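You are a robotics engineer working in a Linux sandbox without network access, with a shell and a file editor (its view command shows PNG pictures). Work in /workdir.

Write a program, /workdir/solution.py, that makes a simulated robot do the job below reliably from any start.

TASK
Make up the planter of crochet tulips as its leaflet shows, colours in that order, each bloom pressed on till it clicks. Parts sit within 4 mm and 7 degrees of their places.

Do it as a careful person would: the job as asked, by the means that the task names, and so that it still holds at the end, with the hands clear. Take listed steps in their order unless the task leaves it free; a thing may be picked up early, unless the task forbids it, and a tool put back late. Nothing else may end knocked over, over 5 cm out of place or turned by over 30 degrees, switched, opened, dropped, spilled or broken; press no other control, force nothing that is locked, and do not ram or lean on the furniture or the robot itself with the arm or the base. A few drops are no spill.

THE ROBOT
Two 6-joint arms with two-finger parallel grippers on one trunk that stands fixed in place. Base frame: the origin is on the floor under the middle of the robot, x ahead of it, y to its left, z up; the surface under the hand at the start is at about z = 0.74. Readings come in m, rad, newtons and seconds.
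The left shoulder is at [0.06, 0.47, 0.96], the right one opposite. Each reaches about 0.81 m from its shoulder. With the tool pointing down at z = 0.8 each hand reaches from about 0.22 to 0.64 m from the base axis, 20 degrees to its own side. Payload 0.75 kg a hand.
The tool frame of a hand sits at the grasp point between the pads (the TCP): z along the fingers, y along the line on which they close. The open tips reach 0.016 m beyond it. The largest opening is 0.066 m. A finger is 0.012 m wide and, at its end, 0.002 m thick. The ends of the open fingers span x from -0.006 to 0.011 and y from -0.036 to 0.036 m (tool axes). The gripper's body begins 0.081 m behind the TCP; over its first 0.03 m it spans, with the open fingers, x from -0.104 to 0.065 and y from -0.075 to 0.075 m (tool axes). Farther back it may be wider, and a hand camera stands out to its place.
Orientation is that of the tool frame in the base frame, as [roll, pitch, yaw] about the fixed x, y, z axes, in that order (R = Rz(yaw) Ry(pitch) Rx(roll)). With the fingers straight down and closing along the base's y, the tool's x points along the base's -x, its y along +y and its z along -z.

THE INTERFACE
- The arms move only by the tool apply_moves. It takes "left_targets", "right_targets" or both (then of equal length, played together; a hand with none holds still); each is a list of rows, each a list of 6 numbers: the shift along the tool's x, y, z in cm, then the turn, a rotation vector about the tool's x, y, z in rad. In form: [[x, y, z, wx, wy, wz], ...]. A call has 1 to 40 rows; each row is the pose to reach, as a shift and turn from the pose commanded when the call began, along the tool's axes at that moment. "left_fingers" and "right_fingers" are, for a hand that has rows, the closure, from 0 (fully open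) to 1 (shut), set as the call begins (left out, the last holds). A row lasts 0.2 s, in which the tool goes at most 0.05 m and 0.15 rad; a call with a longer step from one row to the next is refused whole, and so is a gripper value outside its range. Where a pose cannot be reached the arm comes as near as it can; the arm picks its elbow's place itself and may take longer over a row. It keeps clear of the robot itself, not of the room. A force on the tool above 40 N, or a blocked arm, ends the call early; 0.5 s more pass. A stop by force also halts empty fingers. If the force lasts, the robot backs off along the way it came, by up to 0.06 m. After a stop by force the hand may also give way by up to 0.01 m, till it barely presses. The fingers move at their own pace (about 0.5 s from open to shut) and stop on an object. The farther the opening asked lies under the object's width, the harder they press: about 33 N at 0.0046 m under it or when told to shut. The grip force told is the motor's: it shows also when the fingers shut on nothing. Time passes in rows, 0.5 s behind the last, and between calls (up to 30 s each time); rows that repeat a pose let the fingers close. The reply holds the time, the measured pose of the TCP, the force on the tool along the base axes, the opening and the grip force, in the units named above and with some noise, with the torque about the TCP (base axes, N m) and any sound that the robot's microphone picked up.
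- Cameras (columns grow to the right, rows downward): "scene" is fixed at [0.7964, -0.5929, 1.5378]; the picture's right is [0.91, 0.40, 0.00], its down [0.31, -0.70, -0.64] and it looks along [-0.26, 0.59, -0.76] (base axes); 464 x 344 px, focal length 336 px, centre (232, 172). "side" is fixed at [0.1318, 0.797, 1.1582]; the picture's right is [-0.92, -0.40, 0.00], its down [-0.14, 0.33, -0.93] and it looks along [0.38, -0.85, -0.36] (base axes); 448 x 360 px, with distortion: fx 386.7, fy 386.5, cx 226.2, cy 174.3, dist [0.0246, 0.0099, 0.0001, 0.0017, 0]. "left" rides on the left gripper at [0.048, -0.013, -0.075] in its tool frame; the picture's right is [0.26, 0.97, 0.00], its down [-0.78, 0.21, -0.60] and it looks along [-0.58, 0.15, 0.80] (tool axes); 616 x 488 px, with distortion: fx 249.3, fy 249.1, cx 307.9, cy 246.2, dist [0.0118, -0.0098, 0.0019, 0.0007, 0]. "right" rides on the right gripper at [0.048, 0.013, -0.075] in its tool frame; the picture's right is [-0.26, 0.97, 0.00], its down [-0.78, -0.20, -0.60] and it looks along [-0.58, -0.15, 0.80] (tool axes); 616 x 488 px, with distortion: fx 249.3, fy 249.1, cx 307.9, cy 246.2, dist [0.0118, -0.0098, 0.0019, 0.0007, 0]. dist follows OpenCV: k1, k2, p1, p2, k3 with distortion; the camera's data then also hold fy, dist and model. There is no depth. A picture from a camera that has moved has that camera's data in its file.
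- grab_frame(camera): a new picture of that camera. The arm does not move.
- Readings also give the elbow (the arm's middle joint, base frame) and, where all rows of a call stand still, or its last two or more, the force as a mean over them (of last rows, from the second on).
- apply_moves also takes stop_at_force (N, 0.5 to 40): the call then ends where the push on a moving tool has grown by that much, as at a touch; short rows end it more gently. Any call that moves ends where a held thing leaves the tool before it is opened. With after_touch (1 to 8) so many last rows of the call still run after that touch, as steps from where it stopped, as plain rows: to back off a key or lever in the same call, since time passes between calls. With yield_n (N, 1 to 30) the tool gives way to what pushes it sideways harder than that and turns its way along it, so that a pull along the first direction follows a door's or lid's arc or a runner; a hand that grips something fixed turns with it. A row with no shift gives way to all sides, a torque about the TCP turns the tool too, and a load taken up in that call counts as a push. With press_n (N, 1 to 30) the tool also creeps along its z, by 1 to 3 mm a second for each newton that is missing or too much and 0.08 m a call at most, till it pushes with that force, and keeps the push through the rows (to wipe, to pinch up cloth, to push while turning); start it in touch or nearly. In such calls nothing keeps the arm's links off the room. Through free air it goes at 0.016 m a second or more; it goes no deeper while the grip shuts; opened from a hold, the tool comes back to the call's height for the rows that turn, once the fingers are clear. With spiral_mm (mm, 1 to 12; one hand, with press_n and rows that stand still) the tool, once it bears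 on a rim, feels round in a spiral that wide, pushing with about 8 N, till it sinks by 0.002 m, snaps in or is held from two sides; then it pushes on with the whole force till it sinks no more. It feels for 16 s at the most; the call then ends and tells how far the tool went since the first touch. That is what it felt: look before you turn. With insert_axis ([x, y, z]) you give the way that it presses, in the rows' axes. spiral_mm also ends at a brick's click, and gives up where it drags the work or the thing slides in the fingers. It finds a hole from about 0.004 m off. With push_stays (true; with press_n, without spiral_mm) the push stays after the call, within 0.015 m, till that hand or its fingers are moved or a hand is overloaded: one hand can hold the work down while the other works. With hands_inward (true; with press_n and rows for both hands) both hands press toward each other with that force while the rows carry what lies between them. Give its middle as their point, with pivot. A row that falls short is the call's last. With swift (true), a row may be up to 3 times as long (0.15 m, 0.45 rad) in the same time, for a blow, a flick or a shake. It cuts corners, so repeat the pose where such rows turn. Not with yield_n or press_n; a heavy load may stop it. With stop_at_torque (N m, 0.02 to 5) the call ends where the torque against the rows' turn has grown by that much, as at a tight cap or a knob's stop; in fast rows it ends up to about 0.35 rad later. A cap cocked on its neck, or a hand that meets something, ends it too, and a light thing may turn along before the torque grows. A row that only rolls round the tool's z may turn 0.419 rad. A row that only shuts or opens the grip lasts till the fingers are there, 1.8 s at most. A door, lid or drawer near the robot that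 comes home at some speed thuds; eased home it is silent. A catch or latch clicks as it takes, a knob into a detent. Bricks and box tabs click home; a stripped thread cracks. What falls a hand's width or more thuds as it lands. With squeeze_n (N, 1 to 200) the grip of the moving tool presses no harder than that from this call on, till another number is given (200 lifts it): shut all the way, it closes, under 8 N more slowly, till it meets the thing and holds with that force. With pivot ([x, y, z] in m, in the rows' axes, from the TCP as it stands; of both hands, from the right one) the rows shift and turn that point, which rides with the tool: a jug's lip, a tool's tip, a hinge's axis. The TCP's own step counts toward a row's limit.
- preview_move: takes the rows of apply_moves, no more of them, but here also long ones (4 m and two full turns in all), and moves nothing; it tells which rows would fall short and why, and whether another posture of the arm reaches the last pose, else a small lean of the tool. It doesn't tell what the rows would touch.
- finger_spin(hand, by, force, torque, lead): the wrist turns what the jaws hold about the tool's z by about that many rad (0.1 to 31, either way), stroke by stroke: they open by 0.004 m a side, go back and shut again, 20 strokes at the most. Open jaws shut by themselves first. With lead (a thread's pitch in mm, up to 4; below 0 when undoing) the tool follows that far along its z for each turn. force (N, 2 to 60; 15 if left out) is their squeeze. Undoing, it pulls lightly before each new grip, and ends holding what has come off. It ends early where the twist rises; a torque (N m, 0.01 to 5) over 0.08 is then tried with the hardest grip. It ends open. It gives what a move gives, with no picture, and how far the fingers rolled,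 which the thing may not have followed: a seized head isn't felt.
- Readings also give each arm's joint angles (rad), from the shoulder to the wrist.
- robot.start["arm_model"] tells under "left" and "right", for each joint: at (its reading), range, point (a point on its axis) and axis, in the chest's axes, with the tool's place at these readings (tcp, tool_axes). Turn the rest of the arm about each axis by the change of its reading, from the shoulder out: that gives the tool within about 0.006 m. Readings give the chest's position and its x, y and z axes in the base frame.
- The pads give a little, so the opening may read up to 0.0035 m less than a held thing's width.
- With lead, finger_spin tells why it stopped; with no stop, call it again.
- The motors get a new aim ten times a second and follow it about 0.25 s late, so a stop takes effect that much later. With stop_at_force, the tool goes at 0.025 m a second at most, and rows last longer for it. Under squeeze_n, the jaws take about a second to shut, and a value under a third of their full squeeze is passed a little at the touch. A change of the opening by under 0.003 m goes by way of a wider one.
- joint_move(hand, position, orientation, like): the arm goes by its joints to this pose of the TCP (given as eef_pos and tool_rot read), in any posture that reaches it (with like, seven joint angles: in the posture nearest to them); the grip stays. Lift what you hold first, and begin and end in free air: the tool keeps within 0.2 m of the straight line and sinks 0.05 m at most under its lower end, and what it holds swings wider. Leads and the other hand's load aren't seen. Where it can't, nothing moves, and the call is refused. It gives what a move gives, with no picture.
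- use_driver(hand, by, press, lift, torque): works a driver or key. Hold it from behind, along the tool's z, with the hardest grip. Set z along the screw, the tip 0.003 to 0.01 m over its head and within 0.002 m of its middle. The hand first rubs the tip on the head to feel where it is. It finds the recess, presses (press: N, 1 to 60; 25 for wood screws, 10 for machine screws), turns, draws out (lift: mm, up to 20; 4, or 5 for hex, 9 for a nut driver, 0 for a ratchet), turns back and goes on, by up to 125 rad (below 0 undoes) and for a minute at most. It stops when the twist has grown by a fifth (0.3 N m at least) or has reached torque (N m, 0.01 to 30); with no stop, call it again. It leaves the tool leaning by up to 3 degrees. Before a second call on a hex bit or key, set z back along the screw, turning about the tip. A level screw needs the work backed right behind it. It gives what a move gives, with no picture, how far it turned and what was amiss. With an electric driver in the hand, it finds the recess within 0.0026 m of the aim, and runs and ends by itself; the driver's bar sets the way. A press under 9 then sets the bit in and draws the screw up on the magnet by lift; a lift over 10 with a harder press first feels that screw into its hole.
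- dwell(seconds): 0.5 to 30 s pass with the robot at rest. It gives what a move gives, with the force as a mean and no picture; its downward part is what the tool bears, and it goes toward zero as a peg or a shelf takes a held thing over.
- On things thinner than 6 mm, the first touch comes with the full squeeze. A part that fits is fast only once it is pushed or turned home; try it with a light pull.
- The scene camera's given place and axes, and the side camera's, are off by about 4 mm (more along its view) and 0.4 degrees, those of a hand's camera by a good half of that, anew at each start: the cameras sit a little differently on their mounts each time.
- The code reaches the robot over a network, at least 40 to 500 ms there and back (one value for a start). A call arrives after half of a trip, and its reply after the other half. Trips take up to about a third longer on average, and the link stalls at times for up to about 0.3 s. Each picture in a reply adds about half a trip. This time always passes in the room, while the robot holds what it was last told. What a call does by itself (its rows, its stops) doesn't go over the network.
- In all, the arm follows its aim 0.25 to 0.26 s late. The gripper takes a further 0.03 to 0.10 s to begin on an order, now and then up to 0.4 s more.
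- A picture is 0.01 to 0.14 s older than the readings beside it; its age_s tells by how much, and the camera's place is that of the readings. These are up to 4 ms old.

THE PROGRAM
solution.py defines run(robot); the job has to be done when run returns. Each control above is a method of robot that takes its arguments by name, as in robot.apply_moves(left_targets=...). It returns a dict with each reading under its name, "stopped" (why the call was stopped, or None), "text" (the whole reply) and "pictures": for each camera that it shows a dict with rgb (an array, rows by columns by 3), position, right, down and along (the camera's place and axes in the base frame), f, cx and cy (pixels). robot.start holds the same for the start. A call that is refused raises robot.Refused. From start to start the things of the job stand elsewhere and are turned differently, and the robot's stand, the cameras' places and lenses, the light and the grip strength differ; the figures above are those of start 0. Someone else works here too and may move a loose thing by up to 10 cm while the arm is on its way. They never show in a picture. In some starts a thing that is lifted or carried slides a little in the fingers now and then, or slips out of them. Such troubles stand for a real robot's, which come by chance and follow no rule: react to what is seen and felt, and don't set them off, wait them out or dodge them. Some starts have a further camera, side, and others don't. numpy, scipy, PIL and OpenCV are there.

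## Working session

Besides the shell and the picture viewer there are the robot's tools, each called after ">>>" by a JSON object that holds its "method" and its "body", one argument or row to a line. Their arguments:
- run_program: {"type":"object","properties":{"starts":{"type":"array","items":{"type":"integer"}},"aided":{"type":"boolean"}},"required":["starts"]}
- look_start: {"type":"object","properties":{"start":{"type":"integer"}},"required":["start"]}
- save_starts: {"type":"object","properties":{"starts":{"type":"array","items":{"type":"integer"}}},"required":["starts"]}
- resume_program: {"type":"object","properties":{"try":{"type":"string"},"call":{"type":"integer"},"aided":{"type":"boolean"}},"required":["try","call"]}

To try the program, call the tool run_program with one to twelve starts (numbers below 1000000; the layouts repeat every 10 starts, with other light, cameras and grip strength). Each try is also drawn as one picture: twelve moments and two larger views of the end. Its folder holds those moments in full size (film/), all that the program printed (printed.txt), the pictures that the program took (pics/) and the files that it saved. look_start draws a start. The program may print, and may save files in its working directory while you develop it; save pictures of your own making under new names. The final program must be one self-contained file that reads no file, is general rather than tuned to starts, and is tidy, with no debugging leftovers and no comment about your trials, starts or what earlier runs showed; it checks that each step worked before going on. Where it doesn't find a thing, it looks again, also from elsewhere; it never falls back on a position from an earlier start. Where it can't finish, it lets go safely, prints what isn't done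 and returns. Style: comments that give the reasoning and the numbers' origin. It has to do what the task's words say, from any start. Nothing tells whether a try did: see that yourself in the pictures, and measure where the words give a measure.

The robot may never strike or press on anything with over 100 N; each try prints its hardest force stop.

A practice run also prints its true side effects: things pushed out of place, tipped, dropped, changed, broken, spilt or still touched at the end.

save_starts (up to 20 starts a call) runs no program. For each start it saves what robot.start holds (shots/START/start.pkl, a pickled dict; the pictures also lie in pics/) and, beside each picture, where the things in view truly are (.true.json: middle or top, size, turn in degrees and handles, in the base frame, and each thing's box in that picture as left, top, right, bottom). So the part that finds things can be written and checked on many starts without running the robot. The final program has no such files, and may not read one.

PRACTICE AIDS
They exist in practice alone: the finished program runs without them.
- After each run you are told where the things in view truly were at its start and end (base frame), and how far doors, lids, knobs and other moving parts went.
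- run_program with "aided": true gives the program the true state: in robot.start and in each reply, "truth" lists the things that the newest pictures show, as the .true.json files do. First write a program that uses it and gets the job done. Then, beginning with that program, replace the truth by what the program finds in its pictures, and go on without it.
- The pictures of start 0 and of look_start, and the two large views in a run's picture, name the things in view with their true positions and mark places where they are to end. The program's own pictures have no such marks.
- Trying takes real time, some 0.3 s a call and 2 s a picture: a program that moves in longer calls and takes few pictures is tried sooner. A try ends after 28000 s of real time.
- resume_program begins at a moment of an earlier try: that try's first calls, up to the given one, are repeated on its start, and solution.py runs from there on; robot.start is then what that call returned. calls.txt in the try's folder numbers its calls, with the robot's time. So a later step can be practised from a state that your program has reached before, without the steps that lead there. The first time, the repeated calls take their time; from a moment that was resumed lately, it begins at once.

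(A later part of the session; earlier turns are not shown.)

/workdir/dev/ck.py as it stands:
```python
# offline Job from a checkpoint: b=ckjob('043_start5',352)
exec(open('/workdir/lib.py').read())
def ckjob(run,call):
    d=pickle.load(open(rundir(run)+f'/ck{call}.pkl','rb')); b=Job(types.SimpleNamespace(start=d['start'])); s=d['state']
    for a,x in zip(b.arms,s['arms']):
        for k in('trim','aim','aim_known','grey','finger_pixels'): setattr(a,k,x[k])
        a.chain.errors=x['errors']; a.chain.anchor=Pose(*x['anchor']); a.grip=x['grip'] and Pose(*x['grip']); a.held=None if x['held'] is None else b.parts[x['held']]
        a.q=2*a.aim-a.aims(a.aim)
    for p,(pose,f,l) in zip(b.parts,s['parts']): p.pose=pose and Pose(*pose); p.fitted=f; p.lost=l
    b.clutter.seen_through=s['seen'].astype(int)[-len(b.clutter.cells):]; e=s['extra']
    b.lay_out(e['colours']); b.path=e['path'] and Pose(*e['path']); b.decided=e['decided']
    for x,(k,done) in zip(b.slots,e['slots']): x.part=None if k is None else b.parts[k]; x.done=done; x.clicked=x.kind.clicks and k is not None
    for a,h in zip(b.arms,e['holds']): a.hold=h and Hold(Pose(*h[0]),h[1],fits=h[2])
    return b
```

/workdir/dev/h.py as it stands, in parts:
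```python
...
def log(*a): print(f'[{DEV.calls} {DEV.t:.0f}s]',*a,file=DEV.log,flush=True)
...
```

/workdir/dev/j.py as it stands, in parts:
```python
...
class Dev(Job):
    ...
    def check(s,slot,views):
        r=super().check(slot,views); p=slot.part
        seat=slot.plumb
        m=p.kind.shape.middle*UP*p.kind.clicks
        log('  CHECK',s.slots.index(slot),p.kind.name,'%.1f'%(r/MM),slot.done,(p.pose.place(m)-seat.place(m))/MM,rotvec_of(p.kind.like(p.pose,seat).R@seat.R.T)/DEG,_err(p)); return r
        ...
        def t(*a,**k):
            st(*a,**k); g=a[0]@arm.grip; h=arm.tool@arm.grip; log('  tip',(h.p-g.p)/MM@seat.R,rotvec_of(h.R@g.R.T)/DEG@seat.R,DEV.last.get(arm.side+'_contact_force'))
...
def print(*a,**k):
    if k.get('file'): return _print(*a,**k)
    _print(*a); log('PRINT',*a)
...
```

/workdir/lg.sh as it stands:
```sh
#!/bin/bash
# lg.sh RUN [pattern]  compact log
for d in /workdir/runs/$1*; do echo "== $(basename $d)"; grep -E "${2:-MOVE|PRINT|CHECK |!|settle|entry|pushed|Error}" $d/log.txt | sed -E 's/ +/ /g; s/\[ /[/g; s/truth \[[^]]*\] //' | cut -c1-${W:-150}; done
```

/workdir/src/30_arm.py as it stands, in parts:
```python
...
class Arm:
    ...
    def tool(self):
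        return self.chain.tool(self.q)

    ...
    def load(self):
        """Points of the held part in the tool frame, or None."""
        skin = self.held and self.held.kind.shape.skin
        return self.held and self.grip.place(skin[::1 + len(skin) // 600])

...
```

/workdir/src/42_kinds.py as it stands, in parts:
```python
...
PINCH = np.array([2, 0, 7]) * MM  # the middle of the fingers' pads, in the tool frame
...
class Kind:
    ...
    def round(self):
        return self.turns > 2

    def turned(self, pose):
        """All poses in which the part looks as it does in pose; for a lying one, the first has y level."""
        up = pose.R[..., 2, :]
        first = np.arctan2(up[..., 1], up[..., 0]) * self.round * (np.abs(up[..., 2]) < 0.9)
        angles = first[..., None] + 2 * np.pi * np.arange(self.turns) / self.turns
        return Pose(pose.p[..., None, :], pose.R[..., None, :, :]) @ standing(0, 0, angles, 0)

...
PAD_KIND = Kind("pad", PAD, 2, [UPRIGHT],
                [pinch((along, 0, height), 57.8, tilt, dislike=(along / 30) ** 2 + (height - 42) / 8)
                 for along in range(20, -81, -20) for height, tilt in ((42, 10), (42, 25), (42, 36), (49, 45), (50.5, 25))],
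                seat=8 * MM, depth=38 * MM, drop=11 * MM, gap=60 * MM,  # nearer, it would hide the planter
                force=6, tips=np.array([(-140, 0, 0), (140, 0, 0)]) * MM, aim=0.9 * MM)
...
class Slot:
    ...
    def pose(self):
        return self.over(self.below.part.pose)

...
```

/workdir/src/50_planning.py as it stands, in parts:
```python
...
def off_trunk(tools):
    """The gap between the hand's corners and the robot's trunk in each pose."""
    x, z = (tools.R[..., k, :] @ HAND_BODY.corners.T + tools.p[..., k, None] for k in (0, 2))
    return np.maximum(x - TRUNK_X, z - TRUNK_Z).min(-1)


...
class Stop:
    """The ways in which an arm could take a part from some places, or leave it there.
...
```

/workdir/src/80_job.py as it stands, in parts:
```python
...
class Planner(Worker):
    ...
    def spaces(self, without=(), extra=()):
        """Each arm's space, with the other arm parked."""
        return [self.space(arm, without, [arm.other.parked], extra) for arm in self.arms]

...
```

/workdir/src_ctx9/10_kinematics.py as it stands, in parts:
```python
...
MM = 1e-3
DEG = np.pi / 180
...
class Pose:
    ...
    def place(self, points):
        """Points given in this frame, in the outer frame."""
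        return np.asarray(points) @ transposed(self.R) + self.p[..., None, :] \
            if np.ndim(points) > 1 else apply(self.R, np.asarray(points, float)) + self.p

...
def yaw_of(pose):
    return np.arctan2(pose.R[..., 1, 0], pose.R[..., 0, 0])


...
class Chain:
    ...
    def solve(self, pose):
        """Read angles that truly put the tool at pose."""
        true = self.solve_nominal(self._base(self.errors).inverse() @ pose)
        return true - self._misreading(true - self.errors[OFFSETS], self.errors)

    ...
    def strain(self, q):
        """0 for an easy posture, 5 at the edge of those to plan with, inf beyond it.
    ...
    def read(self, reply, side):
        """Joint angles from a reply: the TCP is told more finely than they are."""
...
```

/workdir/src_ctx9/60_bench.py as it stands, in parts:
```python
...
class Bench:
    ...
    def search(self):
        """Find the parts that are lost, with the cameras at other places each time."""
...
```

```bash
cd /workdir && cat sv.py pv.py dev/lean.py | cut -c1-240; grep "CHECK 12" runs/049_start106/log.txt | head -2; cat src/17_shapes.py | sed -n 75,147p
```

```text
#!/usr/bin/env python3
# sv.py RUN cols px idx...   (idx: N = whole picture, Nf = crop on last fit, Nl = labels, N.k f = k-th fit)
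exec(open('/workdir/lib.py').read())
link,V,st=load(sys.argv[1].strip('-')); cols,px=int(sys.argv[2]),int(sys.argv[3]); ims=[]; labs=[]; toks=[]
for a in sys.argv[4:]:
    suf=a.lstrip('0123456789:.-'); core=a[:len(a)-len(suf)]
    toks+=[(str(i),suf) for i in range(len(V))[slice(*[int(x) if x else None for x in core.split(':')])]] if ':' in core else [(core,suf)]
for core,suf in toks:
    i,k=(core.split('.')+['-1'])[:2]; v=V[int(i)]
    if suf and v.fits and 'w' not in suf:
        G=guesses(v.fits[int(k)],'b' in suf); half=None
        if 'z' in suf: im=crop(v,G,px,c=G[0].pose.p,half=.035,lab='l' in suf)
        else: im=crop(v,G,px,lab='l' in suf)
    else:
        im=labim(v.labels)[::-1,::-1] if 'l' in suf else (255*(bgr(v)/255.)**.75).astype(np.uint8)
        im=cv2.resize(np.ascontiguousarray(im),(px,px*488//616),interpolation=cv2.INTER_AREA)
    ims.append(im); labs.append(f'{int(i)%len(V)}{v.arm.side[0]} c{v.call}')
mont(ims,cols,labels=labs)
#!/usr/bin/env python3
# pv.py RUN cols idx...  whole picture with all guesses of the view's last fit (N.k = k-th fit; suffix l labels, b before)
exec(open('/workdir/lib.py').read())
link,V,st=load(sys.argv[1]); cols=int(sys.argv[2]); ims=[]; labs=[]; S=float(os.environ.get('S',1))
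for a in sys.argv[3:]:
    suf=a.lstrip('0123456789.-'); core=a[:len(a)-len(suf)]; i,k=(core.split('.')+['-1'])[:2]; v=V[int(i)]
    im=labim(v.labels) if 'l' in suf else (255*(v.rgb[...,::-1]/255.)**.7).astype(np.uint8)
    im=cv2.resize(np.ascontiguousarray(im),None,fx=S,fy=S,interpolation=cv2.INTER_NEAREST if 'l' in suf else cv2.INTER_CUBIC)
    def dots(P,col):
        for x,y in (v.project(P)+.5)*S-.5:
            if abs(x)<5000 and abs(y)<5000: cv2.circle(im,(int(x*4),int(y*4)),5,col,-1,cv2.LINE_AA,2)
    for g in guesses(v.fits[int(k)],'b' in suf) if v.fits else []:
        e=trace(g,v,2*MM,True); ok=np.isfinite(e.offset)
        if len(e.points): dots(e.points,(255,255,0))
        if ok.any(): dots(e.points[ok]+e.outward[ok]*e.offset[ok,None],(255,0,255))
    ims.append(np.ascontiguousarray(im[::-1,::-1])); labs.append(f'{i}{v.arm.side[0]} c{v.call}')
mont(ims,cols,labels=labs)
exec(open('/workdir/dev/refit.py').read().split("if __name__")[0])
def flower(colour):
    return Solid([(colour + " green", lathe((9.5, 0.7), (13.9, 5), (14.8, 7))),
        (colour + " dark" * (colour == "white"), lathe((14.8, 7), (16, 10), (16.9, 16), (17.2, 22), (16.5, 29), (15.4, 35), (14, 40))),
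        ("green", lathe((3.3, -100), (3.3, 0), sides=12))])
FL={c:flower(c) for c in BLOOMS}
for run in sys.argv[1:]:
  for rec,vs in records(run,'red|yellow|purple|white|pink'):
    if len(rec)>1 or rec[0][3][0]!=1.2*MM: continue
    g=guesses(rec,True)[0]; c=rec[0][0]; mouth=g.frame.p
    pad=next(p for p in g.screens if p.kind is PAD_KIND); planter=next(p for p in g.screens if p.kind is PLANTER_KIND)
    others=[p for p in g.screens if not(p.kind is STEM_KIND and length(p.pose.p[:2]-mouth[:2])<0.015)]
    own=Part(BLOOM_KINDS[c],g.pose)
    T=vs[-1].truth; tp=[t for t in T if 'pad' in t['name']]
    def near(key):
        L=[t for t in T if key in t['name'] and length(np.array(t['centre'][:2])-mouth[:2])<0.02]; return L[0] if L else None
    ts,tb=near('stem'),near('bloom'); tl=''
    if ts and tb: tl=(np.array(tb['centre'])-ts['centre'])[:2]/MM*143/75
    tilt=(ts or tb or {}).get('tilt')
    fit_widely([g],vs,6*MM); old=(g.pose.p-mouth)[:2]/MM
    green=[p for p in others if p.kind in(STEM_KIND,LEAVES_KIND)]
    A=Guess(FL[c],Pose(*rec[0][2]),spread((3,3,3),(2.5,2.5,1)),Pose(mouth,np.eye(3)),others,green); fit_widely([A],vs,6*MM)
    la=A.pose.R[:2,2]*143
    P=Guess(PAD,pad.pose,spread((2.5,2.5,1),(.3,.3,.7)),None,[p for p in g.screens if p is not pad]+[own]); Q=Guess(PLANTER,planter.pose,spread((2.5,2.5,1),(.3,.3,.7)),None,[p for p in g.screens if p is not planter]+[own])
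    B=Guess(BLOOMS[c],Pose(*rec[0][2]),spread((3,3,3),(2.5,2.5,1)),Pose(mouth,np.eye(3)),g.screens)
    fit_widely([B,P,Q],vs,6*MM); m2=P.pose.place(pad.pose.local(mouth)); m3=Q.pose.place(planter.pose.local(mouth)); cb=B.pose.place(20*MM*UP); k=143/((cb[2]-mouth[2])/MM+30)
    print(len(vs),c,'tilt',tilt,'T',tl,'| old',old,'| A',la,'a%.2f sd%.1f'%(A.agreement,np.sqrt(A.covariance[3,3]+A.covariance[4,4])*143),'| pad',(cb-m2)[:2]/MM,'a%.2f q%.1f'%(P.agreement,P.doubt(pad.pose.local(mouth))/MM),'| planter',(cb-m
[778 1529s]   CHECK 12 yellow bloom 0.4 False [ -8.  -10.5   8.7] [ 3.8 -2.2 -0. ] truth [0.584, 0.03, 0.919] d[-1.3 -3.2 -0.8] yaw173.0 tilt2 z[0.898, 0.94]
[824 1605s]   CHECK 12 yellow bloom 0.4 False [  3.6 -16.2  10.4] [ 0.7 -0.7 -0. ] truth [0.585, 0.042, 0.919] d[ 0.7 -3.4 -0.6] yaw179.0 tilt3 z[0.898, 0.94]
                points.append(random.dirichlet([1] * 3, int(area / MM ** 2 / 2 + longest / MM)) @ triangle)
        points = np.vstack(points)
        points = points[self.gap(points) > -0.3 * MM]
        return points[np.unique(np.floor(points / (4 * MM)), axis=0, return_index=True)[1]]


def lathe(*profile, at=(0, 0), sides=20):
    """Corners of a turned piece, from (radius, height) pairs."""
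    angles = 2 * np.pi * np.arange(sides) / sides
    grown = 1 + (np.pi / sides) ** 2 / 6  # the polygon is as wide as the circle on average
    return [(at[0] + grown * r * np.cos(a), at[1] + grown * r * np.sin(a), z) for r, z in profile for a in angles]


def block(x, y, z):
    return list(itertools.product(x, y, z))


def slab(long, wide, z, bevel=0.0):
    """A block about the z axis, with its upright edges bevelled."""
    a, b = long / 2, wide / 2
    return block((-a, a), (bevel - b, b - bevel), z) + block((bevel - a, a - bevel), (-b, b), z)


def blades():
    """A leaf pair's two blades; each station is (outward, height, width)."""
    stations = [(9.4, 21.3, 12.5), (13.5, 37.3, 18.4), (21.6, 57.3, 16), (33.3, 72.3, 6)]
    return [[(x * w / 2, side * (y + thick), z) for y, z, w in pair for x in (-1, 1) for thick in (-1, 1)]
            for side in (-1, 1) for pair in zip(stations, stations[1:])]


HOLES = np.array([(125 - 50 * k, 8 * (-1) ** (k + 1), 52.5) for k in range(6)]) * MM
# The holes differ in depth, as the tulips on the leaflet do in height: so much higher than the middle ones a stem stands.
STEM_RISES = np.array([-10, 12, 0, 0, 12]) * MM

PLANTER = Solid([("clay", slab(299, 67, (0,), 6) + slab(308.4, 76.5, (3.6, 44), 6) + slab(303.5, 71.5, (46,), 6))], 7 * MM)
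EYELET_RINGS = [("wood", lathe((7.6, 52.3), (7.6, 52.5), at=hole / MM, sides=16)) for hole in HOLES]
EYELETS = Solid(EYELET_RINGS)  # all that shows well of the pad once it is in the planter
PAD = Solid([("soil dark", slab(286, 54, (0, 28))), ("soil dark", slab(289, 57.8, (28, 52)))] + EYELET_RINGS, 7 * MM)
RACK = Solid([("wood other soil dark white", slab(260, 50, (0, 30), 2))], 7 * MM)
STEM = Solid([("wood", lathe((1.75, 0), (3.25, 7), (3.25, 22), sides=12)),
              ("green", lathe((3.3, 22), (3.3, 121.5), sides=12)),
              ("", lathe((1.8, 121.5), (1.8, 135), sides=8))])
LEAVES = Solid([("green", corners)
                for corners in [lathe((10.5, 0), (12, 1.3), (12, 5.8)), lathe((9.2, 5.8), (9.2, 26.3))] + blades()])
TOADSTOOL = Solid([("wood", lathe((1.75, 0), (3.25, 7), (3.25, 20), sides=12)),
                   ("white dark", lathe((9.3, 20.5), (9.5, 24), (8.1, 41.5))),
                   ("red", lathe((15.8, 41.5), (17, 43), (16.4, 50), (11.6, 56), (2.5, 59)))])
BLOOMS = {colour: Solid([(colour + " green", lathe((9.5, 0.7), (13.9, 5), (14.8, 7))),
                         (colour + " dark" * (colour == "white"),  # white yarn looks dark in the hand's shadow
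                          lathe((14.8, 7), (16, 10), (16.9, 16), (17.2, 22), (16.5, 29), (15.4, 35), (14, 40)))])
          for colour in ("red", "yellow", "purple", "white", "pink")}

# The hand in the tool frame. FINGER is the one on the +y side with the jaws shut.
FINGER = Solid([("", block((-1, 10), (0, 2), (16, 8)) + block((-26, 27), (3, 29), (-45, -81)))])
HAND_BODY = Solid([("", block((42, 66), (-35, 35), (-100, -69))),  # the camera
                   ("", block((-38, 42), (-75, 75), (-100, -75))),  # the fingers' rail
                   ("", block((-104, -38), (-30, 30), (-135, -85))),  # the bracket on top
                   ("", block((-38, 38), (-40, 40), (-235, -100)))])  # motor and wrist


# The robot's trunk is a beam along the table's near side. This is its upper front edge,
# measured in pictures, and moved out by what the robot's own guard keeps free.
TRUNK_X, TRUNK_Z = 0.17 + 12 * MM, 0.833 + 12 * MM
TRUNK_SKIN = np.array([(TRUNK_X - max(way, 0), y, TRUNK_Z + min(way, 0))
                       for way in np.arange(-10, 11) * 0.01 for y in np.arange(-0.6, 0.6, 0.01)])


def hand_entry(tool, opening, eye, rays, swell=0.0, body=True):
    """How far along each ray from eye a hand is met (inf if it is missed)."""
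    eye, rays = tool.local(eye), rays @ tool.R
    met = [FINGER.entries(eye * mirror - [0, opening / 2, 0], rays * mirror, swell)
           for mirror in np.array([[1, 1, 1], [1, -1, 1]])]
    return np.concatenate(met + [HAND_BODY.entries(eye, rays, swell)] * body, axis=-1).min(-1)
```

```bash
cd /workdir && export OMP_NUM_THREADS=1 OPENBLAS_NUM_THREADS=1; ./pv.py 049_start106 3 187 188 189 190 193 194 && echo ok
```

```text
ok
```

View /workdir/v/m.png

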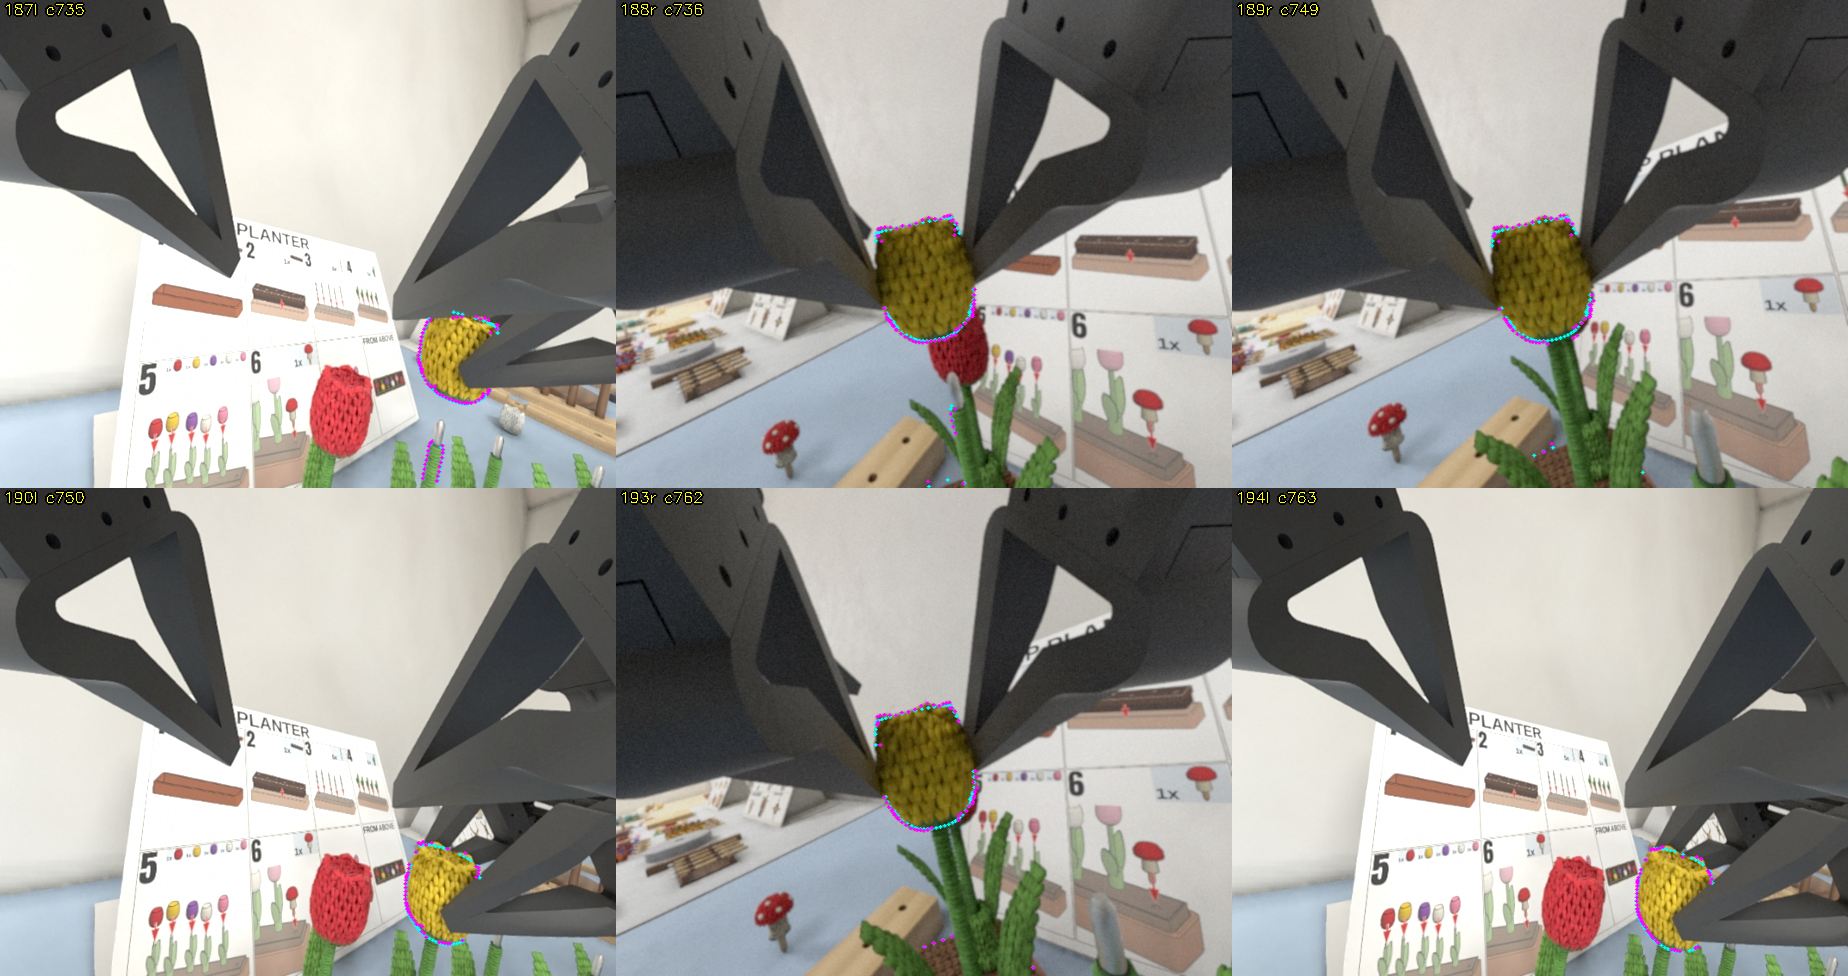

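```bash
cd /workdir && export OMP_NUM_THREADS=1 OPENBLAS_NUM_THREADS=1; cat > dev/padmove.py <<'E'
import pickle,glob,sys,re,numpy as np
np.set_printoptions(precision=1,suppress=True,linewidth=200)
for r in sorted(glob.glob('/workdir/runs/%s*'%sys.argv[1])):
    d=pickle.load(open(r+'/views.pkl','rb')); L=open(r+'/log.txt').read()
    m=re.search(r'\[(\d+) \d+s\] MOVE \w+ bloom .* slot',L)
    if not m: continue
    c0=int(m.group(1)); seq=[]; st=None
    for v in d['views']:
        if v['call']<c0-8: continue
        T=v['truth']; P=[t for t in T if 'pad' in t['name']]
        if P:
            x=tuple(np.round(np.array(P[0]['centre'][:2])*1000).astype(int))+(int(P[0]['yaw']),)
            x=tuple(int(a) for a in x)
            if not seq or seq[-1][1]!=x: seq.append((v['call'],x))
        S=[t for t in T if 'stem' in t['name']]
        if st is None and len(S)==5: st=[t['tilt'] for t in S]
    print(r[-8:],'stem tilts before',st,'pad',seq)
print(d['views'][-1]['truth'][:3])
E
python3 dev/padmove.py 049 | cut -c1-400
```

```text
start100 stem tilts before [3, 0, 0, 0, 2] pad [(672, (428, -34, -110)), (975, (428, -33, -110)), (1015, (428, -34, -110)), (1028, (428, -33, -110)), (1049, (427, -33, -111)), (1086, (428, -33, -110))]
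start101 stem tilts before [0, 1, 0, 3, 0] pad [(622, (547, 65, -79)), (656, (547, 64, -79)), (688, (548, 67, -79)), (728, (548, 66, -79))]
start102 stem tilts before [0, 0, 0, 0, 0] pad [(564, (404, 83, 11)), (731, (404, 82, 12)), (741, (404, 82, 11)), (771, (404, 82, 12)), (813, (404, 82, 11))]
start103 stem tilts before [2, 1, 0, 0, 0] pad [(699, (433, 47, -105)), (775, (432, 47, -105)), (776, (433, 47, -105)), (805, (432, 47, -105)), (878, (433, 48, -105)), (930, (432, 48, -106)), (1013, (433, 48, -105)), (1082, (432, 48, -105)), (1113, (433, 48, -105)), (1142, (432, 48, -105)), (1184, (432, 49, -105))]
start105 stem tilts before [0, 1, 1, 0, 4] pad [(563, (526, -29, 72)), (793, (525, -29, 72))]
start106 stem tilts before [0, 0, 0, 0, 0] pad [(603, (544, -31, 52)), (756, (544, -30, 52)), (777, (545, -30, 52)), (794, (545, -31, 52)), (801, (545, -30, 52)), (814, (545, -29, 52)), (836, (544, -29, 52)), (847, (544, -28, 52)), (854, (543, -28, 52)), (882, (544, -28, 52)), (940, (544, -27, 52)), (949, (544, -28, 52)), (958, (545, -28, 52)), (962, (544, -28, 52)), (973, (544, -27, 52)), (1163, 
start107 stem tilts before [2, 0, 0, 1, 3] pad [(622, (394, -9, 59)), (667, (392, -8, 59)), (671, (394, -9, 59)), (688, (393, -9, 59)), (700, (394, -9, 59)), (704, (393, -9, 59)), (781, (394, -9, 59)), (814, (393, -9, 59)), (826, (394, -9, 59)), (906, (393, -9, 60))]
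start108 stem tilts before [3, 2, 1, 0, 0] pad [(670, (368, 29, -116)), (703, (368, 28, -116)), (710, (367, 29, -115)), (717, (367, 28, -115)), (722, (366, 29, -115)), (726, (367, 28, -115)), (741, (368, 28, -116)), (748, (367, 29, -115)), (752, (368, 28, -116)), (759, (368, 28, -115)), (775, (368, 28, -116)), (783, (367, 28, -115)), (789, (368, 29, -115)), (796, (367, 29, -116)), (805, (367, 28, 
[{'name': 'clay planter', 'centre': [0.329, 0.062, 0.763], 'size': [0.309, 0.077, 0.046], 'yaw': -91.0, 'tilt': 0, 'foot_top_z': [0.74, 0.786]}, {'name': 'soil pad', 'centre': [0.328, 0.064, 0.774], 'size': [0.29, 0.058, 0.052], 'yaw': -91.0, 'tilt': 0, 'foot_top_z': [0.748, 0.8]}, {'name': 'tulip stem', 'centre': [0.335, -0.012, 0.843], 'size': [0.007, 0.007, 0.135], 'yaw': 120.0, 'tilt': 0, 'foo
```

```bash
cd /workdir && grep -h -c "" /dev/null; for r in runs/04[3-9]*; do grep -E "PRINT|MOVE" $r/log.txt | grep -B1 -E "PRINT (Trouble|The .* has left|While)" | grep -v "^--" | sed -E 's/ +/ /g; s/\[ /[/g' | cut -c1-110 | sed "s|^|$(basename $r | sed 's/_start/:/') |"; done | grep -E "slipped|left its|not where|stopped|missed|keeps" | cut -c1-130 | head -70
```

```text
0
043:2 [179 487s] PRINT Trouble: the pad slipped out of the fingers.
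044:3 [162 348s] PRINT The toadstool has left its place.
044:7 [250 536s] PRINT Trouble: something keeps the hand from the stem.
046:10 [933 2125s] PRINT Trouble: the white bloom is not where it was.
046:10 [1000 2278s] PRINT Trouble: the white bloom is not where it was.
046:12 [98 214s] PRINT Trouble: something keeps the hand from the red bloom.
046:13 [939 1721s] PRINT Trouble: the pink bloom is not where it was.
046:14 [897 1765s] PRINT Trouble: the pink bloom is not where it was.
046:15 [393 833s] PRINT Trouble: the hand missed the leaf pair.
046:15 [817 1771s] PRINT The toadstool has left its place.
046:15 [817 1771s] PRINT Trouble: the toadstool is not where it was.
046:16 [69 178s] PRINT The pink bloom has left its place.
046:16 [69 178s] PRINT Trouble: the pink bloom is not where it was.
046:16 [525 1131s] PRINT Trouble: something keeps the hand from the leaf pair.
046:19 [93 204s] PRINT The pad has left its place.
046:19 [93 204s] PRINT Trouble: the pad is not where it was.
046:19 [788 1535s] PRINT Trouble: something keeps the hand from the purple bloom.
049:100 [100 236s] PRINT Trouble: the pad slipped out of the fingers.
049:100 [682 1402s] PRINT The red bloom has left its place.
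049:100 [682 1402s] PRINT Trouble: the red bloom is not where it was.
049:101 [329 679s] PRINT Trouble: something keeps the hand from the stem.
049:101 [730 1458s] PRINT Trouble: the red bloom slipped out of the fingers.
049:103 [142 298s] PRINT Trouble: something keeps the hand from the planter.
049:103 [517 1005s] PRINT Trouble: the hand missed the leaf pair.
049:103 [947 1776s] PRINT Trouble: something keeps the hand from the white bloom.
049:104 [168 375s] PRINT The pad has left its place.
049:104 [168 375s] PRINT Trouble: the pad is not where it was.
049:106 [615 1227s] PRINT The red bloom has left its place.
049:106 [615 1227s] PRINT Trouble: the red bloom is not where it was.
049:106 [991 1887s] PRINT Trouble: the place for the purple bloom is not where it was.
049:107 [94 202s] PRINT Trouble: the pad slipped out of the fingers.
049:108 [522 1020s] PRINT Trouble: the hand missed the leaf pair.
049:109 [422 874s] PRINT The leaf pair has left its place.
049:109 [422 874s] PRINT Trouble: the leaf pair is not where it was.grep: runs/048_start2/log.txt: No such file or directory
```

```bash
cd /workdir && W=200 ./lg.sh 049_start104 'MOVE|PRINT|!|settle|SITE|find|fit' | sed -n 12,60p | cut -c1-200; sed -n 160,170p runs/049_start104/calls.txt | cut -c1-260
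```

```text
[66 121s] find stem 30 [(np.float64(0.62), [602.0, 372.0, 743.0], np.float64(1.0)), (np.float64(0.57), [518.0, 365.0, 743.0], np.float64(1.0)), (np.float64(0.56), [685.0, 379.0, 742.0], np.float64(1.0
[66 121s] PRINT The leaflet shows, from the left: red, yellow, purple, white, pink
[66 121s] SITE [34. 12. 74.] 96.00256427422413 True
[66 121s] MOVE pink bloom right 2.9 from [46.2 -4. ] rest [52.8 -16.9] h-32 t25 at [0. 0. 24.]
[69 157s] fit [30] pink a0.86 s140 d[-1. 0.2 0.1] r[0. -0. 3.] q0.8
[84 184s] fit [33] pink a0.85 s144 d[2.6 2.1 0.2] r[-0.1 0. 1.2] q0.9
[84 184s] MOVE yellow bloom left 3.4 from [47.6 7.1] rest [45.8 45.9] h56 t35 at [0. 0. 24.]
[88 201s] fit [34] yellow a0.88 s149 d[0.8 -0.3 -0.2] r[-0. -0. 2.9] q0.9
[105 231s] fit [37] yellow a0.81 s139 d[0.6 -0.7 -0.3] r[0. -0. -4.] q1.1
[105 231s] MOVE pad right 3.4 from [35.2 6.9] rest [28.4 -26.9] h-85 t25 at [0. 0. 42.]
[109 245s] fit [38] PAD a0.91 s456 d[-0.7 0.4 0. ] r[0.1 -0.1 0. ] q0.5
[123 272s] fit [41] PAD a0.93 s456 d[-0.9 -0.4 0.4] r[-0.2 -0. 0. ] q0.6
[123 272s] MOVE toadstool left 5.3 from [42.1 26.7] rest [26.7 41.9] h-93 t45 at [0. 0. 45.5]
[127 285s] fit [42] TOADSTOOL a0.79 s110 d[0.5 0.6 0. ] r[-0. -0.1 -2.6] q1.1
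[141 310s] fit [45] TOADSTOOL a0.82 s123 d[-0.5 -0.3 0.1] r[1.6 -0.2 -1.5] q0.5
[141 310s] MOVE drag left [34. 12. 74.]
[144 319s] fit [46] PLANTER a0.97 s301 d[1.7 -2.4 0.2] r[-0.1 -0.2 -0.3] q1.9
[158 351s] fit [47, 48] PLANTER a0.84 s731 d[1.9 1.8 0.8] r[-0.1 0.1 -0.5] q0.8
[158 351s] MOVE pad right 1.3 from [28.3 -27. ] slot 0 [34.7 12.3] h95 t45 at [0. 0. 49.]
[161 364s] fit [49] PAD a0.88 s367 d[-1.7 1. 1. ] r[-0. -0. 0.1] q0.6
[165 371s] ! apply_moves ['stopped in row 3 (right hand): the force on the tool passed its limit at 40 N (the readings are from after the stop); the commanded pose is now the measured one']
[168 375s] PRINT The pad has left its place.
[168 375s] fit*21 [50] PAD a0.00 s0 d[0. 0. 0.] r[0. 0. 0.] q4.0
[168 375s] PRINT Trouble: the pad is not where it was.
[233 492s] find pad 30 [(np.float64(0.72), [231.0, -343.0, 740.0], np.float64(1.0))]
[233 492s] PRINT Trouble: there is no way to fit the pad.
[295 615s] find pad 30 [(np.float64(0.73), [231.0, -343.0, 740.0], np.float64(1.0))]
[295 615s] PRINT Trouble: there is no way to fit the pad.
[357 737s] find pad 30 [(np.float64(0.71), [231.0, -344.0, 740.0], np.float64(1.0))]
[357 737s] PRINT Trouble: there is no way to fit the pad.
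[419 859s] find pad 30 [(np.float64(0.72), [231.0, -343.0, 740.0], np.float64(1.0))]
[419 859s] PRINT Trouble: there is no way to fit the pad.
[481 982s] find pad 30 [(np.float64(0.73), [231.0, -343.0, 740.0], np.float64(1.0))]
[481 982s] PRINT Trouble: there is no way to fit the pad.
[543 1103s] find pad 30 [(np.float64(0.73), [231.0, -343.0, 740.0], np.float64(1.0))]
[543 1103s] PRINT Trouble: there is no way to fit the pad.
[543 1103s] PRINT Giving up: too much went wrong
160 363.7 s apply_moves
161 363.8 s grab_frame
162 366.2 s apply_moves
163 368.4 s apply_moves
164 370.4 s apply_moves
165 371.4 s apply_moves
166 372.1 s apply_moves
167 374.9 s apply_moves
168 375.0 s grab_frame
169 381.0 s apply_moves
170 381.8 s joint_move
```

```bash
cd /workdir && export OMP_NUM_THREADS=1 OPENBLAS_NUM_THREADS=1; ./pv.py 049_start104 2 49 50 && ls runs/049_start104 runs/049_start104/film; python3 - <<'E'
import pickle
d=pickle.load(open('/workdir/runs/049_start104/views.pkl','rb'))
for i in (48,49,50,51):
    print(i,d['views'][i]['call'],[ (t['name'],t['centre'],t['yaw'],t['tilt']) for t in d['views'][i]['truth'] if 'pad' in t['name']])
E
```

```text
runs/049_start104:
calls.txt
ck105.pkl
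ck123.pkl
ck141.pkl
ck158.pkl
ck233.pkl
ck295.pkl
ck357.pkl
ck419.pkl
ck481.pkl
ck543.pkl
ck66.pkl
ck84.pkl
film
film.png
log.txt
pics
printed.txt
solution.py
views.pkl

runs/049_start104/film:
00_0s.png
01_41s.png
02_68s.png
03_109s.png
04_195s.png
05_251s.png
06_357s.png
07_451s.png
08_629s.png
09_874s.png
10_974s.png
11_1103s.png
48 158 [('soil pad', [0.286, -0.268, 0.766], 95.0, 0)]
49 161 [('soil pad', [0.286, -0.268, 0.766], 95.0, 0)]
50 168 [('soil pad', [0.233, -0.343, 0.766], 95.0, 0)]
51 173 [('soil pad', [0.233, -0.343, 0.766], 95.0, 0)]
```

View /workdir/v/m.png

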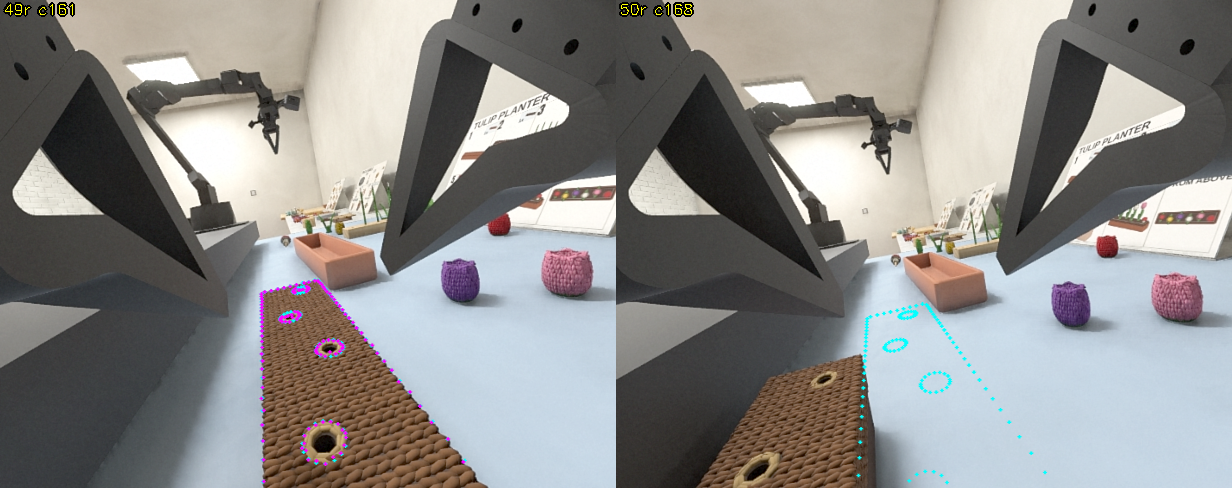

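```bash
cd /workdir && export OMP_NUM_THREADS=1 OPENBLAS_NUM_THREADS=1; sed -n 95,286p src/10_kinematics.py
```

```text
    def inverse(self):
        return Pose(-apply(transposed(self.R), self.p), transposed(self.R))

    def place(self, points):
        """Points given in this frame, in the outer frame."""
        return np.asarray(points) @ transposed(self.R) + self.p[..., None, :] \
            if np.ndim(points) > 1 else apply(self.R, np.asarray(points, float)) + self.p

    def local(self, points):
        return (np.asarray(points) - self.p) @ self.R

    def shifted(self, shift):
        p = self.p + shift
        return Pose(p, np.broadcast_to(self.R, p.shape + (3,)))

    def nudged(self, step):
        """Shifted by step[:3] and turned about its own origin by step[3:]."""
        return Pose(self.p + step[:3], turn(step[3:]) @ self.R)

    def toward(self, goal, share):
        share = np.asarray(share, float)[..., None]
        return Pose(self.p + share * (goal.p - self.p),
                    turn(share * rotvec_of(goal.R @ self.R.T)) @ self.R)


def standing(x, y, yaw=0.0, z=TABLE_Z):
    x, y, yaw, z = np.broadcast_arrays(x, y, yaw, z)
    return Pose(np.stack([x, y, z], -1).astype(float), about(2, yaw))


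def stacked(poses, axis=0):
    return Pose(np.stack([pose.p for pose in poses], axis), np.stack([pose.R for pose in poses], axis))


def yaw_of(pose):
    return np.arctan2(pose.R[..., 1, 0], pose.R[..., 0, 0])


def angle_between(a, b):
    return np.arctan2(length(np.cross(a, b)), (a * b).sum(-1))


# ----------------------------------------------------------------------------
# The arm's kinematics, and how its readings differ from the truth
# ----------------------------------------------------------------------------

JOINTS = [0, 1, 3, 4, 5, 6]  # the third of the seven readings is a dummy

# What is unknown about an arm at each start, with its likely size. The task
# gives 2 to 6 degrees for the hand (mostly in the wrist's three joints) and a
# good half of 4 mm and 0.4 degrees for the camera's seat.
OFFSETS, FLEX, BASE_SHIFT, BASE_TILT = slice(0, 6), slice(6, 9), slice(9, 12), slice(12, 14)
CAMERA_SHIFT, CAMERA_TURN = slice(14, 17), slice(17, 20)
ERROR_SIZES = np.r_[np.array([1.5, 1, 1.5, 4, 4, 4]) * DEG, [0.1 * DEG, 0.15 * DEG, 0.3 * DEG],
                    [4 * MM] * 3, [0.2 * DEG] * 2, [3 * MM] * 3, [0.25 * DEG] * 3]


class Chain:
    """Six joints: swivel, shoulder, elbow, forearm twist, wrist bend, roll.

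    All functions take arrays of postures or poses. "Read" angles are what the
    motors report; "true" angles have the calibrated errors added.
    """

    def __init__(self, start, side):
        model = start["arm_model"][side]
        point, axis = (np.array(model[key], float)[JOINTS] for key in ("point", "axis"))
        tcp, at = np.array(model["tcp"]), np.array(model["at"])[JOINTS]
        # The left arm mirrors the right: its axial joints count the other way.
        forward = [UP, axis[1], axis[2], point[4] - point[2], axis[4], tcp - point[4]]
        self.sign = np.sign((axis * forward).sum(1))
        self.limits = np.sort(np.array(model["range"])[JOINTS] * self.sign[:, None], axis=1)
        self.shoulder = point[1] + np.round(start["chest position"], 3)
        self.upper, self.fore = length(point[2] - point[1]), length(point[4] - point[2])
        self.hand = length(tcp - point[4])
        # The upper arm is cranked: it leans by this much at a reading of zero.
        upper = about(2, -self.sign[0] * at[0]) @ (point[2] - point[1])
        self.crank = np.arctan2(upper[0], upper[2]) - at[1]
        self.errors = np.zeros(len(ERROR_SIZES))
        self.anchor = Pose(np.zeros(3), np.eye(3))  # puts the table level at TABLE_Z
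        picture = start["pictures"][side]
        axes = np.array([picture["right"], picture["down"], picture["along"]]).T
        camera = Pose(np.array(picture["position"]), Rotation.from_matrix(axes).as_matrix())
        self.nominal_mount = tool_reading(start, side).inverse() @ camera

    def links(self, q):
        """Elbow, wrist, tool pose and joint axes of the faultless arm."""
        q = np.asarray(q, float)
        swivel = about(2, q[..., 0])
        upper = swivel @ about(1, q[..., 1] + self.crank)
        fore = swivel @ about(1, q[..., 1] + q[..., 2])
        twisted = fore @ about(2, q[..., 3])
        R = twisted @ about(1, q[..., 4]) @ about(2, q[..., 5])
        elbow = self.shoulder + self.upper * upper[..., 2]
        wrist = elbow + self.fore * fore[..., 2]
        axes = np.stack([swivel[..., 2], swivel[..., 1], swivel[..., 1],
                         fore[..., 2], twisted[..., 1], R[..., 2]], axis=-2)
        return elbow, wrist, Pose(wrist + self.hand * R[..., 2], R), axes

    def nominal(self, q):
        return self.links(q)[2]

    def jacobian(self, q):
        elbow, wrist, tool, axes = self.links(q)
        pivots = np.array([self.shoulder, self.shoulder, elbow, wrist, wrist, wrist])
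        return np.c_[np.cross(axes, tool.p - pivots), axes].T

    def weight_torque(self, q):
        """Gravity's torque on each joint (N m), for three links of about 0.8 kg each."""
        elbow, wrist, tool, axes = self.links(q)
        upper, fore, hand = elbow - self.shoulder, wrist - elbow, 0.4 * (tool.p - wrist)
        levers = np.stack([2.5 * upper + 1.5 * fore + hand] * 2 + [1.5 * fore + hand] + [hand] * 3, axis=-2)
        return 7.8 * (axes[..., 1] * levers[..., 0] - axes[..., 0] * levers[..., 1])

    def _misreading(self, q, errors):
        flex = np.zeros(6)
        flex[[1, 2, 4]] = errors[FLEX]
        return errors[OFFSETS] + flex * self.weight_torque(q)

    def _base(self, errors):
        R = turn(np.r_[errors[BASE_TILT], 0])
        return self.anchor @ Pose(self.shoulder + errors[BASE_SHIFT] - R @ self.shoulder, R)

    def mount(self, errors=None):
        """The hand camera's pose in the tool frame."""
        errors = self.errors if errors is None else errors
        return self.nominal_mount.nudged(np.r_[errors[CAMERA_SHIFT], errors[CAMERA_TURN]])

    def tool(self, q, errors=None):
        """Where the tool truly is at these read angles."""
        errors = self.errors if errors is None else errors
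        return self._base(errors) @ self.nominal(q + self._misreading(q, errors))

    def camera(self, q, errors=None):
        return self.tool(q, errors) @ self.mount(errors)

    def solve(self, pose):
        """Read angles that truly put the tool at pose."""
        true = self.solve_nominal(self._base(self.errors).inverse() @ pose)
        return true - self._misreading(true - self.errors[OFFSETS], self.errors)

    def solve_nominal(self, pose):
        """The faultless arm's posture for a pose: elbow up, wrist bend positive."""
        wrist = pose.p - self.hand * pose.R[..., 2] - self.shoulder
        swivel = np.arctan2(wrist[..., 1], wrist[..., 0])
        a, b, c = self.upper, self.fore, length(wrist)
        bend = np.arccos(np.clip((c * c - a * a - b * b) / (2 * a * b), -1, 1))
        lean = (np.arctan2(length(wrist[..., :2]), wrist[..., 2])
                - np.arctan2(b * np.sin(bend), a + b * np.cos(bend)))
        W = transposed(about(2, swivel) @ about(1, lean + bend)) @ pose.R
        return np.stack([swivel, lean - self.crank, bend + self.crank,
                         np.arctan2(W[..., 1, 2], W[..., 0, 2]),
                         np.arccos(np.clip(W[..., 2, 2], -1, 1)),
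                         np.arctan2(W[..., 2, 1], -W[..., 2, 0])], axis=-1)

    def _leeway(self, q):
        """How far (rad) a posture is from the shoulder's stop, the other stops, a straight elbow and a straight wrist."""
        least = np.minimum(q, q + self.errors[OFFSETS])
        stops = np.minimum(q - self.limits[:, 0], self.limits[:, 1] - q)
        return np.stack([stops[..., 1], np.delete(stops, 1, axis=-1).min(-1),
                         least[..., 2] - self.crank, least[..., 4]], axis=-1)

    def possible(self, q):
        return (self._leeway(q) > [-0.01, 0.02, 0.25, 0.07]).all(-1)

    def strain(self, q):
        """0 for an easy posture, 5 at the edge of those to plan with, inf beyond it.

        Near a straight elbow friction reads as a large force and stops the arm;
        near a straight wrist the forearm and the hand spin against each other.
        The farthest parts can be had only with the shoulder almost at its stop.
        """
        edge, easy = np.array([0.0, 0.1, 0.35, 0.12]), np.array([0.2, 0.45, 1.0, 0.6])
        short = np.maximum(easy - self._leeway(q), 0) / (easy - edge)
        return np.where(short.max(-1) > 1, np.inf, (short ** 2 + 4 * short ** 8).sum(-1))

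    def read(self, reply, side):
        """Joint angles from a reply: the TCP is told more finely than they are."""
        coarse = self.sign * np.array(reply[side + "_joint angles"])[JOINTS]
        told, model = tool_reading(reply, side), self.nominal(coarse)
        miss = np.r_[told.p - model.p, rotvec_of(told.R @ model.R.T)]
        weight = 1 / np.array([0.1 * MM] * 3 + [0.6e-3] * 3)
        rows = np.vstack([self.jacobian(coarse) * weight[:, None], np.eye(6) / 0.7e-3])
        return coarse + np.linalg.lstsq(rows, np.r_[miss * weight, np.zeros(6)], rcond=None)[0]


def tool_reading(reply, side):
    return Pose(np.array(reply[side + "_eef_pos"], float),
                Rotation.from_euler("xyz", reply[side + "_tool_rot"]).as_matrix())
```

```bash
cd /workdir && export OMP_NUM_THREADS=1 OPENBLAS_NUM_THREADS=1; cat > dev/why.py <<'E'
exec(open('/workdir/dev/ck.py').read())
def why(b,part,holds,n=6):
    for space in b.spaces([part]):
        s=Stop(space,part.kind,part.pose[None],holds); arm=space.arm
        fin=np.argwhere(np.isfinite(s.cost)); print(arm.side,'finite before room',len(fin))
        for w in sorted(map(tuple,fin),key=lambda w:s.cost[w])[:n]:
            c=s.cost[w]; s.check(w); t=s.places[w[:2]]@holds[w[2]].tool
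            print('   ',w[1:],'h%d t%d'%(np.arctan2(t.R[1,2],t.R[0,2])/DEG,np.arccos(-t.R[2,2])/DEG),holds[w[2]].tool.place(PINCH)/MM,'%.1f -> %.1f'%(c,s.cost[w]))
if __name__=='__main__':
    b=ckjob('049_start104',233); p=b.pad; print(p.pose.p,yaw_of(p.pose)/DEG)
    why(b,p,PAD_KIND.holds)
    arm=b.arms[1]
    for h in PAD_KIND.holds:
      for t in PAD_KIND.turned(p.pose[None])[0]@h.tool:
        q=arm.chain.solve(t); 
        if h.tilt in(10,25) and abs(h.tool.place(PINCH)[0])>.05: print(h.tool.place(PINCH)/MM,h.tilt,'h%d'%(np.arctan2(t.R[1,2],t.R[0,2])/DEG),q,'strain %.1f trunk %.0f'%(arm.chain.strain(q),off_trunk(t)/MM))
E
python3 dev/why.py 2>&1 | head -50
```

```text
[ 0.23 -0.34  0.74] 95.2052889061526
left finite before room 0
right finite before room 17
    (np.int64(0), np.int64(25)) h89 t10 [-80.   0.  42.] 0.3 -> inf
    (np.int64(0), np.int64(20)) h89 t10 [-60.   0.  42.] 0.3 -> inf
    (np.int64(0), np.int64(15)) h89 t10 [-40.   0.  42.] 0.4 -> inf
    (np.int64(0), np.int64(10)) h89 t10 [-20.   0.  42.] 0.4 -> inf
    (np.int64(0), np.int64(5)) h89 t10 [ 0.  0. 42.] 0.4 -> inf
    (np.int64(0), np.int64(0)) h89 t10 [20.  0. 42.] 0.4 -> inf
[-60.   0.  42.] 10 h89 [ 0.18  0.01  2.73  0.47  0.41 -1.86] strain 0.2 trunk 9
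[-60.   0.  42.] 10 h-78 [ 0.94  0.2   2.4  -0.19  0.66  2.63] strain 0.0 trunk 1
[-60.   0.  42.] 25 h93 [-0.11  0.1   2.72  0.89  0.58 -2.54] strain 0.0 trunk -7
[-60.   0.  42.] 25 h-82 [ 1.05  0.33  2.25 -0.31  0.93  2.82] strain 0.4 trunk -6
[-60.    0.   50.5] 25 h93 [-0.11  0.05  2.72  0.83  0.61 -2.47] strain 0.0 trunk 1
[-60.    0.   50.5] 25 h-82 [ 1.05  0.3   2.25 -0.3   0.95  2.81] strain 0.4 trunk -1
[-80.   0.  42.] 10 h89 [ 0.06  0.01  2.73  0.45  0.43 -1.96] strain 0.2 trunk 9
[-80.   0.  42.] 10 h-78 [ 0.99  0.23  2.35 -0.17  0.69  2.66] strain 0.0 trunk 1
[-80.   0.  42.] 25 h93 [-0.21  0.11  2.7   0.81  0.61 -2.56] strain 0.0 trunk -7
[-80.   0.  42.] 25 h-82 [ 1.08  0.36  2.19 -0.28  0.96  2.83] strain 0.5 trunk -6
[-80.    0.   50.5] 25 h93 [-0.21  0.06  2.7   0.77  0.64 -2.51] strain 0.0 trunk 1
[-80.    0.   50.5] 25 h-82 [ 1.08  0.34  2.19 -0.28  0.99  2.82] strain 0.4 trunk -2
```

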